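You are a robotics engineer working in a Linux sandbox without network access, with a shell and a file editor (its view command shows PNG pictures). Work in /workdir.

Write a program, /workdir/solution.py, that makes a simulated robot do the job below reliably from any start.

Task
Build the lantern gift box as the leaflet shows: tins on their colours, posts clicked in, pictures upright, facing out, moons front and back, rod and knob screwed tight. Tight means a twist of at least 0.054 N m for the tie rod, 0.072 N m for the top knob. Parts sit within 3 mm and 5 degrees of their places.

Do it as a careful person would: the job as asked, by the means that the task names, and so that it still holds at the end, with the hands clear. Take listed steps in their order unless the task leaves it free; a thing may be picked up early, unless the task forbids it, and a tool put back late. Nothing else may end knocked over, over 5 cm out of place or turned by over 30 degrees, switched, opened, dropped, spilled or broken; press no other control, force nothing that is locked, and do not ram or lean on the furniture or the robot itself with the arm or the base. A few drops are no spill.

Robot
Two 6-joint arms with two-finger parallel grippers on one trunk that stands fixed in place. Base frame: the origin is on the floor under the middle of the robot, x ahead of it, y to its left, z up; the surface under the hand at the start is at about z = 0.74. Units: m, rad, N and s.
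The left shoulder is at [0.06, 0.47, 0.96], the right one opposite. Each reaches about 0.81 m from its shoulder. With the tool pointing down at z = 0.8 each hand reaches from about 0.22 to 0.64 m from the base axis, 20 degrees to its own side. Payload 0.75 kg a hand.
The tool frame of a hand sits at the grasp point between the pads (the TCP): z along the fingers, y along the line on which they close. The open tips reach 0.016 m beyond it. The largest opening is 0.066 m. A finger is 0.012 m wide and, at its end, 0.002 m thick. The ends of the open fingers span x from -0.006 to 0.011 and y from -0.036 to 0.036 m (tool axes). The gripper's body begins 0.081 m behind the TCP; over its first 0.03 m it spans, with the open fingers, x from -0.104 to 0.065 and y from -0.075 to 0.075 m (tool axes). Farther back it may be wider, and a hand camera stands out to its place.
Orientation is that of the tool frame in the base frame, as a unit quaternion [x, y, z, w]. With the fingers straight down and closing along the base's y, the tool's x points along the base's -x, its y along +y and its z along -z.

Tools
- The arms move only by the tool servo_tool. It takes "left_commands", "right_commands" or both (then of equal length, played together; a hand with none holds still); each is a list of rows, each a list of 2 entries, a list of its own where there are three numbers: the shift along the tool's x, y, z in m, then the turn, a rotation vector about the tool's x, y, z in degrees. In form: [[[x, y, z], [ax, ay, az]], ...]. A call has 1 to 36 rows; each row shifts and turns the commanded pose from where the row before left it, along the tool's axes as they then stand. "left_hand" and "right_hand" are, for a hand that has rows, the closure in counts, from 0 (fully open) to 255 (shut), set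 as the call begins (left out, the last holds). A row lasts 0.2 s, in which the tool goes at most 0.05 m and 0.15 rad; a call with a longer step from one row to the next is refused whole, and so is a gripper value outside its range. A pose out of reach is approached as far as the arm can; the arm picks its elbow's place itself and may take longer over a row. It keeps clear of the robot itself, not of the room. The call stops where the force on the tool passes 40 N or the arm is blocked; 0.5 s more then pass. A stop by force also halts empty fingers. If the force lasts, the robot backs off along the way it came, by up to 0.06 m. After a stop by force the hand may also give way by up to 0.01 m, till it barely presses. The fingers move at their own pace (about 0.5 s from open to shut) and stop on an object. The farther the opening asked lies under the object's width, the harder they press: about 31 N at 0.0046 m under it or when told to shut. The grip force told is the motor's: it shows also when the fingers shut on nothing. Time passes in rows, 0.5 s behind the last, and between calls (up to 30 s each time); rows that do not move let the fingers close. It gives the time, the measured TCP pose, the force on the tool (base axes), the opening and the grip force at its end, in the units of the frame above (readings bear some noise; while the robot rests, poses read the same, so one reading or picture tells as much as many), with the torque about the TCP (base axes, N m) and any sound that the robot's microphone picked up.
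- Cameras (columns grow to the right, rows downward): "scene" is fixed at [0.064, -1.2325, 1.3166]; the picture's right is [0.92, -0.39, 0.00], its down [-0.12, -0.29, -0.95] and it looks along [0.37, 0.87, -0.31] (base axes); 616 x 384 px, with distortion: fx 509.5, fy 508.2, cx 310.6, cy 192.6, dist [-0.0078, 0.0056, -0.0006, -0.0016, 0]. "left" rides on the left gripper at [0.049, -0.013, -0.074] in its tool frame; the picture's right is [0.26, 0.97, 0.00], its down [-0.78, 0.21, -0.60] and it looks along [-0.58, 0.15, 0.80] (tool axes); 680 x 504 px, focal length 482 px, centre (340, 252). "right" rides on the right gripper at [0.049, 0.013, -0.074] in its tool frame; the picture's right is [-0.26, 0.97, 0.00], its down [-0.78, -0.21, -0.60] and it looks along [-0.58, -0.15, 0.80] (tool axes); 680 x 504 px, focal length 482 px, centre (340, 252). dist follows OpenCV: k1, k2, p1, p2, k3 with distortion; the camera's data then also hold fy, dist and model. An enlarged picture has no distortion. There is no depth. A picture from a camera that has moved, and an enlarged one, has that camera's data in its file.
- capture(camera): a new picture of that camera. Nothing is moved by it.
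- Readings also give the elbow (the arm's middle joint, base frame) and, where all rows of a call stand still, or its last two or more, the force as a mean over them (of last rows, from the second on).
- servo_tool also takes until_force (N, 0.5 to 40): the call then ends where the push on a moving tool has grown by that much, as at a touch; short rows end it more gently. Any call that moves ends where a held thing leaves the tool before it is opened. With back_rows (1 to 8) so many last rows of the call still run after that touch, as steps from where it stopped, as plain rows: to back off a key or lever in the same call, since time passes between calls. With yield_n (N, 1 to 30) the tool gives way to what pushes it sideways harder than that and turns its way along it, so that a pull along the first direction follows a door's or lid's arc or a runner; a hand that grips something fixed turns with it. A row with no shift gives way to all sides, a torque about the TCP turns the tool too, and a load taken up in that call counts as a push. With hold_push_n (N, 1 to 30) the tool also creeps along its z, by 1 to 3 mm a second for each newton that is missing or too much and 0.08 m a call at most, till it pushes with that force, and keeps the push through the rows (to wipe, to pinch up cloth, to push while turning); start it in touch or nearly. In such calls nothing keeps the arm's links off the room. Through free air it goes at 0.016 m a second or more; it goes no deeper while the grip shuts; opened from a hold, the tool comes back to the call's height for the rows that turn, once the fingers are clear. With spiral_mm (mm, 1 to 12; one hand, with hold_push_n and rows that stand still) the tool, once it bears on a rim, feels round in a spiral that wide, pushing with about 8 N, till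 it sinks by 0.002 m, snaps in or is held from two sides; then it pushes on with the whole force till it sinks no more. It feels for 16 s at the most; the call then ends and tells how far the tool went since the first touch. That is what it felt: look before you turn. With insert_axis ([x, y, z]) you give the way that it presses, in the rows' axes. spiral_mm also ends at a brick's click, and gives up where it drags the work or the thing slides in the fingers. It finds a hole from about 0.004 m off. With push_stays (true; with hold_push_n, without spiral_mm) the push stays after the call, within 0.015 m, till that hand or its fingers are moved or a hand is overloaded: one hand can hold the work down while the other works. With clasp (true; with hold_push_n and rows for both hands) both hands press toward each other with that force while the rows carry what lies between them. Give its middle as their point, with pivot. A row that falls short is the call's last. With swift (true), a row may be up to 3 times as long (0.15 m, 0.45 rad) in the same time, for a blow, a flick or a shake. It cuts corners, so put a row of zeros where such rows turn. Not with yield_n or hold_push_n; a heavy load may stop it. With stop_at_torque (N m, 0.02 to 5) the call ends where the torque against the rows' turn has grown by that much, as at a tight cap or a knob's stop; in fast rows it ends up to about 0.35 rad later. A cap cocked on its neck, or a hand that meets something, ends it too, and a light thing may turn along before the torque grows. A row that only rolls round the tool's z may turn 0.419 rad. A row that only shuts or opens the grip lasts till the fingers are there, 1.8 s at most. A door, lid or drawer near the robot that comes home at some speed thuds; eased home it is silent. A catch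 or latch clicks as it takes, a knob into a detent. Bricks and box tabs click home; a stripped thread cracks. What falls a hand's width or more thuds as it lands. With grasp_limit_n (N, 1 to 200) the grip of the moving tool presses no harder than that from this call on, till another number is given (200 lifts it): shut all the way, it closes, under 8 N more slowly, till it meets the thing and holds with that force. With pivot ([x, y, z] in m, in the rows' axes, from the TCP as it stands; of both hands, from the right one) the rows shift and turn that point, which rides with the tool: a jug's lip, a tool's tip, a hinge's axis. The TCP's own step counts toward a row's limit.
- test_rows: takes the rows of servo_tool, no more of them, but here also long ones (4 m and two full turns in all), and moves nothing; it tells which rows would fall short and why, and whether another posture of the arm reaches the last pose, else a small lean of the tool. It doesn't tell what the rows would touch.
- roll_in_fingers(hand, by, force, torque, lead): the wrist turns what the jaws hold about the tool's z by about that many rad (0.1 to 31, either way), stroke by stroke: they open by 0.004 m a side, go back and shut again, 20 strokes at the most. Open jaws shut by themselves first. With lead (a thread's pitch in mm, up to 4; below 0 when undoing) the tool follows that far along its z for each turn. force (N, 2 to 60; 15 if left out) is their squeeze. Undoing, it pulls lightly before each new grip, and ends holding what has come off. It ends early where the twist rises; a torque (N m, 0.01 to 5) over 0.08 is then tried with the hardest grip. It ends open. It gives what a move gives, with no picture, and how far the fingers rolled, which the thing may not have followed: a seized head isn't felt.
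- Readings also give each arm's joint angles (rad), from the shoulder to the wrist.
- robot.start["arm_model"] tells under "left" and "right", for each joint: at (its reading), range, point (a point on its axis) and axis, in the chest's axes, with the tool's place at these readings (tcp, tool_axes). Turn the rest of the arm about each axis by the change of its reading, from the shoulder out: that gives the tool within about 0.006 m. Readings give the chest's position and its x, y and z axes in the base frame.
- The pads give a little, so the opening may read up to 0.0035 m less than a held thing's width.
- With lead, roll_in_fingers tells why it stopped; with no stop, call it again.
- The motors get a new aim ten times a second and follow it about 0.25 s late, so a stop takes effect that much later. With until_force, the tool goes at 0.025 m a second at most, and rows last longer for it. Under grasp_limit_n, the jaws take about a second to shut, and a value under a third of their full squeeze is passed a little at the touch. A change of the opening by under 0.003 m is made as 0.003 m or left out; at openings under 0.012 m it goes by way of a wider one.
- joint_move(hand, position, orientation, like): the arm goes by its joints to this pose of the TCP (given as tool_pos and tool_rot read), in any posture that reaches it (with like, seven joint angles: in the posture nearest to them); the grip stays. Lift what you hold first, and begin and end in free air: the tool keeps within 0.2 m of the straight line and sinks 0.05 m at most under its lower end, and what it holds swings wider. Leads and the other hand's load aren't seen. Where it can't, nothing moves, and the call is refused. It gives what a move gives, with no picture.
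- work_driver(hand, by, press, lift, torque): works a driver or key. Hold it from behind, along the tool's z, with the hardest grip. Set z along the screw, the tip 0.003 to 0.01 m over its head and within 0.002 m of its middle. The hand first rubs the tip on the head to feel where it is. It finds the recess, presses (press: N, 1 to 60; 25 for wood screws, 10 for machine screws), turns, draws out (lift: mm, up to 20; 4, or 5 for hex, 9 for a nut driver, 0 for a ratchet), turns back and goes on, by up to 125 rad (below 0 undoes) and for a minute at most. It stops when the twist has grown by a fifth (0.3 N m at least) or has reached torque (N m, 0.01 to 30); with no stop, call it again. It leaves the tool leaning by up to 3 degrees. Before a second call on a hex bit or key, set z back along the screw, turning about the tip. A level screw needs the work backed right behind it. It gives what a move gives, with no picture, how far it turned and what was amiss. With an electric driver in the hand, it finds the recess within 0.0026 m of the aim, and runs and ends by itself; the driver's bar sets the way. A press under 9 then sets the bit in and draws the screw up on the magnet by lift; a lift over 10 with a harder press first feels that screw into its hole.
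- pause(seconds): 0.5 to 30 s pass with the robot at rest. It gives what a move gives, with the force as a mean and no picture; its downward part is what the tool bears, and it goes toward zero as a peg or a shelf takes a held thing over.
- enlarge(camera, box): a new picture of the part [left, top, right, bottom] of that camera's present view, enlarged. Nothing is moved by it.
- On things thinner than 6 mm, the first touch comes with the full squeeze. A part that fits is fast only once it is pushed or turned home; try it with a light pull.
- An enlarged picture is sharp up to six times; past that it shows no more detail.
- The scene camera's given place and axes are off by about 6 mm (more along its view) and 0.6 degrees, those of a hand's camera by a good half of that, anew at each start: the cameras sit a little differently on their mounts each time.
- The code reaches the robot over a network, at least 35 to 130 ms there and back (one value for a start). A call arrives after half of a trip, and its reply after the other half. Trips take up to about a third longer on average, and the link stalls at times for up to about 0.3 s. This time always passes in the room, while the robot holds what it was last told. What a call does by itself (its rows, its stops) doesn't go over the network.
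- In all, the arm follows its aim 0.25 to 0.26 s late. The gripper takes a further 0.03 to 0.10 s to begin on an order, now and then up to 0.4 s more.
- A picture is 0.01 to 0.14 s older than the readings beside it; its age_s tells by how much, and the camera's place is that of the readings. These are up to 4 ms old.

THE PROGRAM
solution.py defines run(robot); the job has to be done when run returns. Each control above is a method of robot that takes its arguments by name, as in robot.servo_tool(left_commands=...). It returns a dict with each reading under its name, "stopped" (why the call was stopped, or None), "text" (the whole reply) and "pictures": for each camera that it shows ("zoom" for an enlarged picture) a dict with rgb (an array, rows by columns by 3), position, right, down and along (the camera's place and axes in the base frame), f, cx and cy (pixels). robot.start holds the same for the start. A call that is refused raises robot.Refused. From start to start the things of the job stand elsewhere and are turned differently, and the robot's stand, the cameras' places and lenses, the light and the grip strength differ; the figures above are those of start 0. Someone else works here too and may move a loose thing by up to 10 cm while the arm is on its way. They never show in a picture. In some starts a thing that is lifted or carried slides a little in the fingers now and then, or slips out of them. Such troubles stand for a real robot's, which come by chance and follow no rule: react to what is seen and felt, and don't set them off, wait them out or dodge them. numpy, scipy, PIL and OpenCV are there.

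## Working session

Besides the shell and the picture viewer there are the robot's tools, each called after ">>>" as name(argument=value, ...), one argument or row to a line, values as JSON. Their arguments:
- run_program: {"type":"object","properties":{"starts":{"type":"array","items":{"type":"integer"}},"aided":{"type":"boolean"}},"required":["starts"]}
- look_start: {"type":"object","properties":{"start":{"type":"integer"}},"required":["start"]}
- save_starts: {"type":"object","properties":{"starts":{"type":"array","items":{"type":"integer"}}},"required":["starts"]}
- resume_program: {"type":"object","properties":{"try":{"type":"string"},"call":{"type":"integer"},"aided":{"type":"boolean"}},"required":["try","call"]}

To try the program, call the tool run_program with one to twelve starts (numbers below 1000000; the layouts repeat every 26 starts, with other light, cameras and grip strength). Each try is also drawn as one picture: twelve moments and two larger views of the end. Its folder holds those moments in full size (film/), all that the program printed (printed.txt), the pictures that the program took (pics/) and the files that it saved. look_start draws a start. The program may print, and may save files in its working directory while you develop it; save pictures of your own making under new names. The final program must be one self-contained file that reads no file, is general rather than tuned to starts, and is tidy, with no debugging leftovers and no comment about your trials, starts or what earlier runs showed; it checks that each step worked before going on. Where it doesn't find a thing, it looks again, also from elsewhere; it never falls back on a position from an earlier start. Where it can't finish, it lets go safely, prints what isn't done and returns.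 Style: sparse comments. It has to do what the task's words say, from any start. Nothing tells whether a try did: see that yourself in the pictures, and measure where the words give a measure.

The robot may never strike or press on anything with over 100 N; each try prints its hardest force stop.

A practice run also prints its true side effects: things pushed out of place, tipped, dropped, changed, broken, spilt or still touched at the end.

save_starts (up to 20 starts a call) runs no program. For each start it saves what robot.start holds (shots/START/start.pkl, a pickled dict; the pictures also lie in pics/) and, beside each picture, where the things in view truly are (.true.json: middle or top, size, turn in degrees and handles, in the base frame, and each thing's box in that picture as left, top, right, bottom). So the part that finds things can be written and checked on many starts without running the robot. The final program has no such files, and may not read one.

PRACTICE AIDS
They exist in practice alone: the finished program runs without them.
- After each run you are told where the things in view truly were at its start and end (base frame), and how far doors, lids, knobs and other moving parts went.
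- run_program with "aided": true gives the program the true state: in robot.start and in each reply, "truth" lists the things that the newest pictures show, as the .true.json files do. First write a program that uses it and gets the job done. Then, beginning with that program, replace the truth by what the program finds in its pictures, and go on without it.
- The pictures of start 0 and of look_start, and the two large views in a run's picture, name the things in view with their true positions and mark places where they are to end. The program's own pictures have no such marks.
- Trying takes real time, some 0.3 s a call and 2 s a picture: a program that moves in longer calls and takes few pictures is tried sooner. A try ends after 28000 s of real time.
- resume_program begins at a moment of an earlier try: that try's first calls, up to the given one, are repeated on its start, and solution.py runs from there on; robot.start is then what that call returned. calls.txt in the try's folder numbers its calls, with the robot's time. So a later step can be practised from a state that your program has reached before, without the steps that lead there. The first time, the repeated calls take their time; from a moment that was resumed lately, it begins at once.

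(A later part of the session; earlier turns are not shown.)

View /workdir/tmp/m.png

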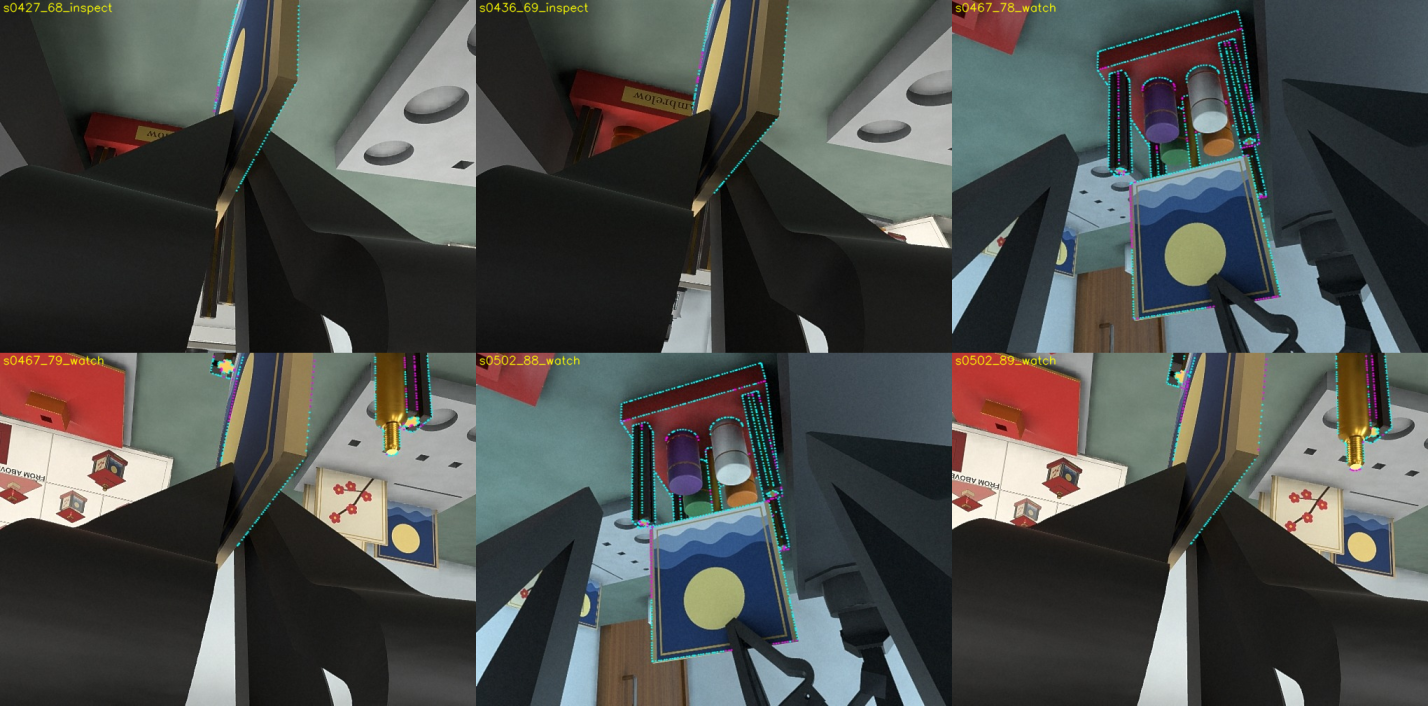

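```bash
cd /workdir && wc -l src/*.py dev/*.py && cat src/a_geom.py src/b_vision.py
```

```text
   128 src/a_geom.py
   416 src/b_vision.py
   135 src/c_parts.py
   313 src/d_arm.py
   251 src/e_cell.py
   200 src/f_find.py
   502 src/g_job.py
    38 src/h_run.py
    61 dev/aided.py
    37 dev/dbg.py
    77 dev/dry.py
    20 dev/e1.py
     5 dev/e10.py
     7 dev/e11.py
     8 dev/e12.py
    19 dev/e2.py
    24 dev/e3.py
    11 dev/e4.py
     6 dev/e5.py
    18 dev/e6.py
    20 dev/e7.py
     6 dev/e8.py
     4 dev/e9.py
     1 dev/full.py
    70 dev/meas.py
    61 dev/tools.py
    70 dev/x0.py
  2508 total
"""Builds the lantern gift box with two soft arms, guided by edge models fitted to the hand cameras' pictures."""
import functools
import itertools

import cv2
import numpy as np
from scipy.spatial import ConvexHull
from scipy.spatial.transform import Rotation

MM = 1e-3
DEG = np.pi / 180
EX, EY, EZ = np.eye(3)


class Trouble(Exception):
    pass


class NoView(Trouble):
    pass


class Missing(Trouble):
    def __init__(self, body):
        super().__init__(f"the {body.name} isn't where it was")
        self.body = body


class Lost(Trouble):
    def __init__(self, body):
        super().__init__(f"the {body.name} slipped from the fingers")
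        self.body = body


# ---------------------------------------------------------------- geometry

def unit(v):
    v = np.asarray(v, float)
    return v / np.maximum(np.linalg.norm(v, axis=-1, keepdims=True), 1e-12)


def norm(v):
    return float(np.linalg.norm(v))


def rot(v):
    return cv2.Rodrigues(np.asarray(v, float))[0]


def rotvec(R):
    return Rotation.from_matrix(R[:3, :3]).as_rotvec()


def frame(p=(0, 0, 0), R=None):
    T = np.eye(4)
    T[:3, 3] = p
    if R is not None:
        T[:3, :3] = R
    return T


def level(x, y, z, yaw=0.0):
    return frame((x, y, z), rot(EZ * yaw))


def inv(T):
    return frame(-T[:3, :3].T @ T[:3, 3], T[:3, :3].T)


def apply(T, P):
    return np.asarray(P, float) @ T[:3, :3].T + T[:3, 3]


def twist(x):
    return frame(x[:3], rot(x[3:]))


def untwist(T):
    return np.r_[T[:3, 3], rotvec(T)]


def rigid(T):
    return twist(untwist(T))


def shifted(T, d):
    return frame(T[:3, 3] + d, T[:3, :3])


def yaw_of(T):
    return float(np.arctan2(T[1, 0] - T[0, 1], T[0, 0] + T[1, 1]))


def wrap(a, period=2 * np.pi):
    return (a + period / 2) % period - period / 2


def angle(a, b):
    return float(np.arccos(np.clip(unit(a) @ unit(b), -1, 1)))


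def swing(a, b):
    """The least rotation that takes direction a to b."""
    return rot(unit(np.cross(a, b)) * angle(a, b))


def turn_about(axis, a, b):
    """The angle about an axis that takes a toward b."""
    return float(np.arctan2(axis @ np.cross(a, b), a @ b - (axis @ a) * (axis @ b)))


def adjoint(T):
    """Carries twists given in the frame T over to the frame that T is given in."""
    R = T[:3, :3]
    return np.block([[R, np.cross(T[:3, 3], R.T).T], [np.zeros((3, 3)), R]])


def spread(shift, turn):
    return np.r_[np.broadcast_to(shift, 3) * MM, np.broadcast_to(turn, 3) * DEG]


def aim(heading, tilt=0.0, roll=0.0):
    """Tool axes: fingers down, then tilted out toward the heading, then rolled."""
    return rot(EZ * heading) @ rot(-EY * tilt) @ np.diag([-1.0, 1.0, -1.0]) @ rot(EZ * roll)


def blend(A, B, s):
    return frame(A[:3, 3] + s * (B[:3, 3] - A[:3, 3]), A[:3, :3] @ rot(s * rotvec(A[:3, :3].T @ B[:3, :3])))
# ---------------------------------------------------------------- edge models

# Colour contrasts: weights on R, G, B whose sum is higher inside an edge than outside.
ANY = np.zeros(3)
RED = np.array([0.7, -0.7, 0.0])
GOLD = np.array([0.0, 0.7, -0.7])
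WARM = np.array([0.7, 0.0, -0.7])
BRIGHT = np.full(3, 0.58)
DARK = -BRIGHT
# Colours by hue, its tolerance and the least saturation.
HUES = {"red": (0, 11, 0.42), "orange": (22, 10, 0.45), "gold": (44, 13, 0.42), "green": (130, 25, 0.3),
        "purple": (275, 30, 0.22), "blue": (219, 18, 0.42)}


class Shape:
    """Convex solids that hide things, and the edges and colours that show in pictures (sizes in mm)."""

    def __init__(self):
        self.solids, self.hulls, self.rows, self.lathes, self.marks = [], [], [], [], []

    def mark(self, colour, points, weight=1.0):
        """Points that show a colour or, with a negative weight, don't."""
        self.marks.append((colour, np.array(points, float) * MM, weight))
        return self

    def solid(self, points):
        points = np.asarray(points, float) * MM
        hull = ConvexHull(points)
        self.hulls.append(hull)
        planes = np.unique(hull.equations.round(7), axis=0)
        middle = (points.min(0) + points.max(0)) / 2
        self.solids.append((planes, middle, np.linalg.norm(points - middle, axis=1).max()))
        return self

    def samples(self, P, tangent, inward, n1, n2, contrast):
        """An edge shows where just one of the faces n1 and n2 looks at the camera."""
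        columns = [P * MM, unit(tangent), unit(inward), unit(n1), unit(n2), contrast]
        self.rows.append(np.hstack([np.broadcast_to(c, P.shape) for c in columns]))

    def line(self, a, b, inward, n1, n2=ANY, contrast=ANY):
        a, b = np.array(a, float), np.array(b, float)
        length = norm(b - a)
        trim = min(1.0, 0.2 * length) / length
        t = np.linspace(trim, 1 - trim, int(np.clip(length / 0.7, 4, 120)))[:, None]
        self.samples(a + t * (b - a), b - a, inward, n1, n2, contrast)

    def outline(self, corners, normal, contrast, hole=False):
        corners = np.array(corners, float)
        for a, b in zip(corners, np.roll(corners, -1, 0)):
            inward = np.cross(normal, b - a)
            inward *= np.sign(inward @ (corners.mean(0) - a)) * (-1 if hole else 1)
            self.line(a, b, inward, normal, contrast=contrast)

    def circle(self, centre, r, contrast, hole=False, normal=EZ, rim=False):
        t = np.linspace(0, 2 * np.pi, int(np.clip(8 * r, 24, 120)), endpoint=False)
        out = np.c_[np.cos(t), np.sin(t), 0 * t]
        inward = -out - normal if rim else out if hole else -out
        self.samples(centre + r * out, np.cross(EZ, out), inward, normal, out if rim else ANY, contrast)

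    def box(self, lo, hi, contrast=None):
        self.solid(list(itertools.product(*zip(lo, hi))))
        if contrast is not None:
            for k, s, t in itertools.product(range(3), (0, 1), (0, 1)):
                i, j = (k + 1) % 3, (k + 2) % 3
                a, b = np.array(lo, float), np.array(hi, float)
                a[i] = b[i] = (lo, hi)[s][i]
                a[j] = b[j] = (lo, hi)[t][j]
                n1, n2 = np.eye(3)[i] * (2 * s - 1), np.eye(3)[j] * (2 * t - 1)
                self.line(a, b, -n1 - n2, n1, n2, contrast)
        return self

    def lathe(self, profile, contrast=None):
        """A convex body of revolution about z, given as (radius, height) pairs."""
        t = np.arange(16) * np.pi / 8
        self.solid(np.vstack([np.c_[r * np.cos(t), r * np.sin(t), 0 * t + z] for r, z in profile]))
        if contrast is not None:
            self.lathes += [(np.array(a) * MM, np.array(b) * MM, contrast) for a, b in zip(profile, profile[1:])]
        return self

    def edges(self, eye):
        """Rows of point, tangent, inward direction and contrast for the edges that face the eye."""
        if len(self.rows) != 1:
            self.rows = [np.vstack(self.rows + [np.zeros((0, 18))])]
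        E = self.rows[0]
        view = unit(eye - E[:, :3])
        d1, d2 = (E[:, 9:12] * view).sum(1), (E[:, 12:15] * view).sum(1)
        flat = ~E[:, 12:15].any(1)
        keep = np.where(flat, d1 > 0.12, (d1 > 0) != (d2 > 0))
        out = [np.c_[E[keep, :9], E[keep, 15:]]]
        for (r0, z0), (r1, z1), contrast in self.lathes:
            nr, nz = unit([z1 - z0, r0 - r1])
            c = (nr * r0 + nz * (z0 - eye[2])) / (nr * np.hypot(eye[0], eye[1]) + 1e-12)
            if abs(c) < 0.98:
                length = np.hypot(r1 - r0, z1 - z0) / MM
                trim = min(1.0 / length, 0.2)
                t = np.linspace(trim, 1 - trim, int(np.clip(length / 0.7, 4, 150)))[:, None]
                for side in (-1, 1):
                    phi = np.arctan2(eye[1], eye[0]) + side * np.arccos(c)
                    radial = np.array([np.cos(phi), np.sin(phi), 0])
                    a, b = r0 * radial + z0 * EZ, r1 * radial + z1 * EZ
                    rest = np.r_[unit(b - a), -nr * radial - nz * EZ, contrast]
                    out.append(np.c_[a + t * (b - a), np.tile(rest, (len(t), 1))])
        return np.vstack(out)

    def skin(self):
        """Points all over the surface, some 8 mm apart."""
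        points = []
        for hull in self.hulls:
            for a, b, c in hull.points[hull.simplices]:
                n = int(max(norm(a - b), norm(b - c), norm(c - a)) / 0.005) + 2
                u, v = (x.ravel() / (n - 1) for x in np.indices((n, n)))
                points.append((a + u[:, None] * (b - a) + v[:, None] * (c - a))[u + v < 1.001])
        points = np.vstack(points)
        thinned = points[np.unique(points // 0.008, axis=0, return_index=True)[1]]
        return np.vstack([thinned] + [hull.points[hull.vertices] for hull in self.hulls])

    def ball(self):
        points = np.vstack([hull.points for hull in self.hulls])
        middle = (points.min(0) + points.max(0)) / 2
        return middle, np.linalg.norm(points - middle, axis=1).max()

    def gap(self, P, limit):
        """A lower bound for the distance of the points from the solids, up to a limit."""
        for planes, middle, radius in self.solids:
            near = P[((P - middle) ** 2).sum(1) < (radius + max(limit, 0)) ** 2]
            if len(near):
                limit = min(limit, (near @ planes[:, :3].T + planes[:, 3]).max(1).min())
        return limit

    def distances(self, P):
        return np.min([(P @ planes[:, :3].T + planes[:, 3]).max(1) for planes, _, _ in self.solids], 0)

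    def hides(self, eye, P, margin):
        hidden = np.zeros(len(P), bool)
        D = P - eye
        length = np.linalg.norm(D, axis=1)
        D = D / length[:, None]
        for planes, middle, radius in self.solids:
            m = middle - eye
            along = np.clip(D @ m, 0, length)
            near = np.flatnonzero((m @ m - 2 * along * (D @ m) + along ** 2 < (radius + 0.004) ** 2) & ~hidden)
            if len(near):
                slope = D[near] @ planes[:, :3].T
                slope[np.abs(slope) < 1e-9] = 1e-9
                t = (margin - planes[:, :3] @ eye - planes[:, 3]) / slope
                enter = np.where(slope < 0, t, 0.003).max(1)
                leave = np.where(slope > 0, t, np.inf).min(1)
                hidden[near] = enter < np.minimum(leave, length[near] - max(6 * margin, 0))
        return hidden


class Body:
    """A pose, relative to a parent if it has one, and what is to be seen there."""

    def __init__(self, name, shape=None, T=None, parent=None):
        self.name, self.shape, self.parent = name, shape, parent
        self.T = np.eye(4) if T is None else T

    @property
    def pose(self):
        return self.T if self.parent is None else self.parent.pose @ self.T

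    @property
    def place(self):
        return self.pose[:3, 3]

    def attach(self, parent):
        pose = self.pose
        self.parent, self.T = parent, rigid(pose if parent is None else inv(parent.pose) @ pose)

    def rides_on(self, other):
        return self is other or (self.parent is not None and self.parent.rides_on(other))


class View:
    def __init__(self, picture, camera, blockers=()):
        self.camera, self.rgb, self.blockers = camera, picture["rgb"], blockers
        self.image = cv2.GaussianBlur(self.rgb.astype(np.float32), (0, 0), 0.8)
        self.f, self.centre = picture["f"], np.array([picture["cx"], picture["cy"]]) - 0.5
        self.size = np.array(self.rgb.shape[1::-1])

    def project(self, P):
        C = apply(inv(self.camera.pose), P)
        return C[..., :2] / np.maximum(C[..., 2:], 1e-4) * self.f + self.centre

    def inside(self, uv, margin=4):
        return ((uv > margin) & (uv < self.size - margin)).all(-1)

    def ray(self, uv):
        uv = np.asarray(uv, float)
        return np.concatenate([(uv - self.centre) / self.f, np.ones_like(uv[..., :1])], -1) @ self.camera.pose[:3, :3].T

    def onto(self, uv, z):
        d, eye = self.ray(uv), self.camera.place
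        return eye + d * (z - eye[2]) / np.minimum(d[..., 2:], -1e-6)

    def sample(self, uv, image=None):
        uv = uv.astype(np.float32)
        return cv2.remap(self.image if image is None else image, uv[..., 0], uv[..., 1], cv2.INTER_LINEAR, borderMode=cv2.BORDER_REPLICATE)

    def tints(self):
        hue, saturation, value = cv2.cvtColor(self.image / 255, cv2.COLOR_RGB2HSV).transpose(2, 0, 1)
        tints = {name: (np.abs(wrap(hue - h, 360)) < within) & (saturation > least) & (value > 0.12)
                 for name, (h, within, least) in HUES.items()}
        tints.update(dark=value < 0.26, vivid=tints["orange"] | tints["green"] | tints["purple"])
        return {name: tint.astype(np.float32) for name, tint in tints.items()}

    def shows(self, colour, P):
        return self.sample(self.project(P)[None], self.tints[colour])[0]

    def scan(self, marks, scene, stances, places, height):
        """How well colour marks agree with the picture for each stance moved to each place; what is hidden doesn't count."""
        rows, columns = np.mgrid[4:self.size[1]:8, 4:self.size[0]:8]
        free = self.clear(self.onto(np.c_[columns.ravel(), rows.ravel()], height), scene, margin=0.002)
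        free = cv2.resize(free.reshape(rows.shape).astype(np.float32), tuple(self.size))
        free[[0, -1]] = free[:, [0, -1]] = 0
        score = np.zeros((len(stances), len(places)))
        for colour, P, weight in marks:
            vote = weight * free * cv2.GaussianBlur(2 * self.tints[colour] - 1, (0, 0), 2.5)
            for k, T in enumerate(stances):
                score[k] += self.sample(self.project(apply(T, P) + places[:, None]), vote).sum(1)
        return score / sum(abs(weight) * len(P) for _, P, weight in marks)

    def clear(self, P, scene, owner=None, margin=0.0008):
        """Which of these points lie in the picture with nothing before them."""
        free = self.inside(self.project(P))
        for body in [*self.blockers, *scene]:
            i = np.flatnonzero(free)
            if len(i) and body.shape is not None:
                back = inv(body.pose)
                free[i] = ~body.shape.hides(apply(back, self.camera.place), apply(back, P[i]),
                                            -0.00015 if body is owner else margin)
        return free

    def edges(self, body, scene, spacing=4.0):
        """The body's visible edges: points in its own frame, outward picture normals, contrasts."""
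        pose = body.pose
        E = body.shape.edges(apply(inv(pose), self.camera.place))
        P = apply(pose, E[:, :3])
        uv = self.project(P)
        tangent = unit(self.project(P + 1e-4 * E[:, 3:6] @ pose[:3, :3].T) - uv)
        normal = np.c_[-tangent[:, 1], tangent[:, 0]]
        inward = self.project(P + 1e-4 * E[:, 6:9] @ pose[:3, :3].T) - uv
        normal *= np.where((normal * inward).sum(1) > 0, -1, 1)[:, None]
        i = np.flatnonzero(self.inside(uv))
        cells = np.c_[uv[i] // spacing, np.round(normal[i] * 1.2)]
        i = i[np.unique(cells, axis=0, return_index=True)[1]] if len(i) else i
        i = i[self.clear(P[i], scene, body)]
        return E[i, :3], normal[i], E[i, 9:]

    def search(self, uv, normal, contrast, reach):
        """Offsets along the normals to the best edge within reach, and where there is one."""
        step = 0.5 if reach < 7 else 1.0
        t = np.arange(-np.ceil(reach) - 2, np.ceil(reach) + 2.01, step)
        line = uv[:, None] + t[None, :, None] * normal[:, None]
        side = normal[:, None, ::-1] * [-1, 1]
        profile = sum(self.sample(line + s * side) for s in (-1.6, 0, 1.6)) / 3
        k = int(1 / step)
        change, t = profile[:, :-2 * k] - profile[:, 2 * k:], t[k:-k]
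        g = np.where(contrast.any(1)[:, None], (change * contrast[:, None]).sum(2), np.linalg.norm(change, axis=2))
        peak = (g[:, 1:-1] >= g[:, :-2]) & (g[:, 1:-1] > g[:, 2:]) & (g[:, 1:-1] > 4.0)
        score = np.where(peak, np.sqrt(np.abs(g[:, 1:-1])) * np.exp(-0.5 * (t[1:-1] / reach) ** 2), 0)
        best, i = score.argmax(1) + 1, np.arange(len(uv))
        a, b, c = g[i, best - 1], g[i, best], g[i, best + 1]
        return t[best] + 0.5 * step * (a - c) / np.minimum(a - 2 * b + c, -1e-6), peak.any(1)

    def rate(self, bodies, scene, moves, blur):
        """How well the bodies' edges lie on the picture's after each of these moves in the room."""
        rows = [(apply(b.pose, P), n, c) for b in bodies for P, n, c in [self.edges(b, scene, 4.0)]]
        P, normal, contrast = (np.vstack(x)[::1 + sum(len(r[0]) for r in rows) // 400] for x in zip(*rows))
        if not len(P):
            return np.zeros(len(moves))
        uv = self.project(P @ moves[:, :3, :3].transpose(0, 2, 1) + moves[:, None, :3, 3])
        soft = cv2.GaussianBlur(self.image, (0, 0), blur)
        change = self.sample(uv - 1.3 * blur * normal, soft) - self.sample(uv + 1.3 * blur * normal, soft)
        g = np.where(contrast.any(1), np.maximum((change * contrast).sum(2), 0), 0.5 * np.linalg.norm(change, axis=2))
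        return (g / (g + 20)).sum(1)

    def slide(self, bodies, scene, reach, rolls=(0.0,)):
        """The shift (px) and roll about the picture's middle that lay the bodies' edges best on the picture."""
        rows = [(self.project(apply(b.pose, P)), n, c) for b in bodies for P, n, c in [self.edges(b, scene, 6.0)]]
        uv, normal, contrast = (np.vstack(x) for x in zip(*rows))
        if len(uv) < 6:
            return np.zeros(2), 0.0
        k = max(2, int(np.ceil(reach / 24)))
        small = cv2.GaussianBlur(cv2.resize(self.image, None, fx=1 / k, fy=1 / k, interpolation=cv2.INTER_AREA), (0, 0), 0.9)
        r = int(np.ceil(reach / k))
        pad = r + 40
        gx, gy = (np.pad(cv2.Sobel(small, -1, *d) / 4, ((pad, pad), (pad, pad), (0, 0))) for d in ((1, 0), (0, 1)))
        pick = np.linspace(0, len(uv) - 1, min(len(uv), 350)).astype(int)
        offsets = np.arange(-r, r + 1)
        nearness = np.exp(-0.15 * (offsets[:, None] ** 2 + offsets ** 2) / r ** 2)
        best = (-np.inf, np.zeros(2), 0.0)
        for roll in rolls:
            turn = rot(EZ * roll)[:2, :2]
            at = np.round(((uv[pick] - self.centre) @ turn.T + self.centre + 0.5) / k - 0.5).astype(int) + pad
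            total = np.zeros_like(nearness)
            for (x, y), n, c in zip(at, normal[pick] @ turn.T, contrast[pick]):
                window = np.s_[y - r:y + r + 1, x - r:x + r + 1]
                change = -n[0] * gx[window] - n[1] * gy[window]
                if change.shape[:2] == total.shape:
                    g = np.maximum(change @ c, 0) if c.any() else 0.5 * np.linalg.norm(change, axis=2)
                    total += g / (g + 10)
            total *= nearness
            y, x = np.unravel_index(total.argmax(), total.shape)
            if total[y, x] > best[0]:
                best = (total[y, x], np.array([x - r, y - r], float) * k, roll)
        return best[1:]


class Loose:
    """How far a body may be off (mm and degrees along the axes of a pivot frame that rides on it)."""

    def __init__(self, body, shift, turn, pivot=None):
        self.body = body
        self.sigma = spread(shift, turn)
        self.pivot = np.eye(4) if pivot is None else pivot
        self.start = body.T @ self.pivot

    @property
    def offset(self):
        return untwist(inv(self.start) @ self.body.T @ self.pivot)

    def undo(self):
        self.body.T = rigid(self.start @ inv(self.pivot))

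    def hunt(self, views, targets, scene, shift, turn, steps=6):
        """Starts from the pose, of a grid around the present one, that suits the pictures best; tells how many steps away."""
        reach = spread(shift, turn)
        grid = np.array(list(itertools.product(*(np.linspace(-1, 1, 2 * steps + 1) if r else [0.0] for r in reach))))
        moves = np.tile(np.eye(4), (len(grid), 1, 1))
        moves[:, :3, 3], moves[:, :3, :3] = (grid * reach)[:, :3], Rotation.from_rotvec((grid * reach)[:, 3:]).as_matrix()
        pivot = self.body.pose @ self.pivot
        score = 1e-9
        for view in views:
            blur = np.clip(0.45 * reach[:3].max() / steps * view.f / norm(view.camera.place - pivot[:3, 3]), 1.2, 8)
            score = score + view.rate(targets, scene, pivot @ moves @ inv(pivot), blur)
        best = (score * (1 - 0.08 * np.linalg.norm(grid, axis=1))).argmax()
        self.start = self.body.T @ self.pivot @ moves[best]
        self.undo()
        return np.abs(grid[best]).max() * steps


class Fit:
    """Moves the loose bodies and cameras till the targets' edges lie on those in the views."""

    def __init__(self, views, targets, loose, scene, reaches=(8, 5, 3, 2)):
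        self.loose, self.matches = loose, []
        weight = np.concatenate([1 / x.sigma for x in loose])
        self.information = np.diag(weight ** 2)
        for n, reach in enumerate(reaches):
            if n < 2 or n == len(reaches) - 1:
                found = [(v, b) + v.edges(b, scene) for v in views for b in targets]
            self.matches = []
            for view, body, P, normal, contrast in found:
                if len(P):
                    scale = max(1.0, view.f / 480) ** (0.9 if n < len(reaches) - 1 else 0.5)
                    uv = view.project(apply(body.pose, P))
                    offset, ok = view.search(uv, normal, contrast, reach * scale)
                    goal = uv + offset[:, None] * normal
                    self.matches.append((view, body, P[ok], normal[ok], goal[ok], len(P), scale))
            for share in (0.6, 0.35, 0.22, 0.18):
                self.improve(weight, reach * share)

    def improve(self, weight, slack):
        H = np.diag(weight ** 2)
        g = -weight ** 2 * np.concatenate([x.offset for x in self.loose])
        for view, body, P, normal, goal, _, scale in self.matches:
            P = apply(body.pose, P)
            miss = ((goal - view.project(P)) * normal).sum(1)
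            J = self.slope(view, body, P, normal)
            w = 1 / (1 + (miss / (slack * scale)) ** 2) ** 2 / (scale * max(1.0, 2 * slack)) ** 2
            H += J.T @ (J * w[:, None])
            g += J.T @ (w * miss)
        self.information = H
        for x, step in zip(self.loose, np.linalg.solve(H, g).reshape(-1, 6)):
            x.body.T = rigid(x.body.T @ x.pivot @ twist(step) @ inv(x.pivot))

    def slope(self, view, body, P, normal):
        camera = view.camera.pose
        C = apply(inv(camera), P)
        d = np.c_[normal, -(normal * C[:, :2]).sum(1) / C[:, 2]] * view.f / C[:, 2:]
        return self.along(P, d @ camera[:3, :3].T, body, view.camera)

    def along(self, P, d, body, other):
        columns = []
        for x in self.loose:
            sign = body.rides_on(x.body) - other.rides_on(x.body)
            T = x.body.pose @ x.pivot
            columns.append(sign * np.c_[d @ T[:3, :3], np.cross(P - T[:3, 3], d) @ T[:3, :3]])
        return np.hstack(columns)

    def support(self, body=None, view=None):
        """How many expected edge points were found in place, and their share."""
        hits = total = 0
        for v, b, P, normal, goal, count, scale in self.matches:
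            if body in (None, b) and view in (None, v):
                hits += int((np.abs(((goal - v.project(apply(b.pose, P))) * normal).sum(1)) < 0.9 * scale).sum())
                total += count
        return hits, hits / max(total, 1)

    def doubt(self, point, body, other):
        """Standard deviations of where a point of one body lies to another, along the room's axes."""
        J = self.along(np.tile(point, (3, 1)), np.eye(3), body, other)
        return np.sqrt(np.diag(J @ np.linalg.solve(self.information, J.T)))

    def covariance(self, body):
        i = 6 * [x.body for x in self.loose].index(body)
        return np.linalg.inv(self.information)[i:i + 6, i:i + 6]

    def undo(self):
        for x in self.loose:
            x.undo()
```

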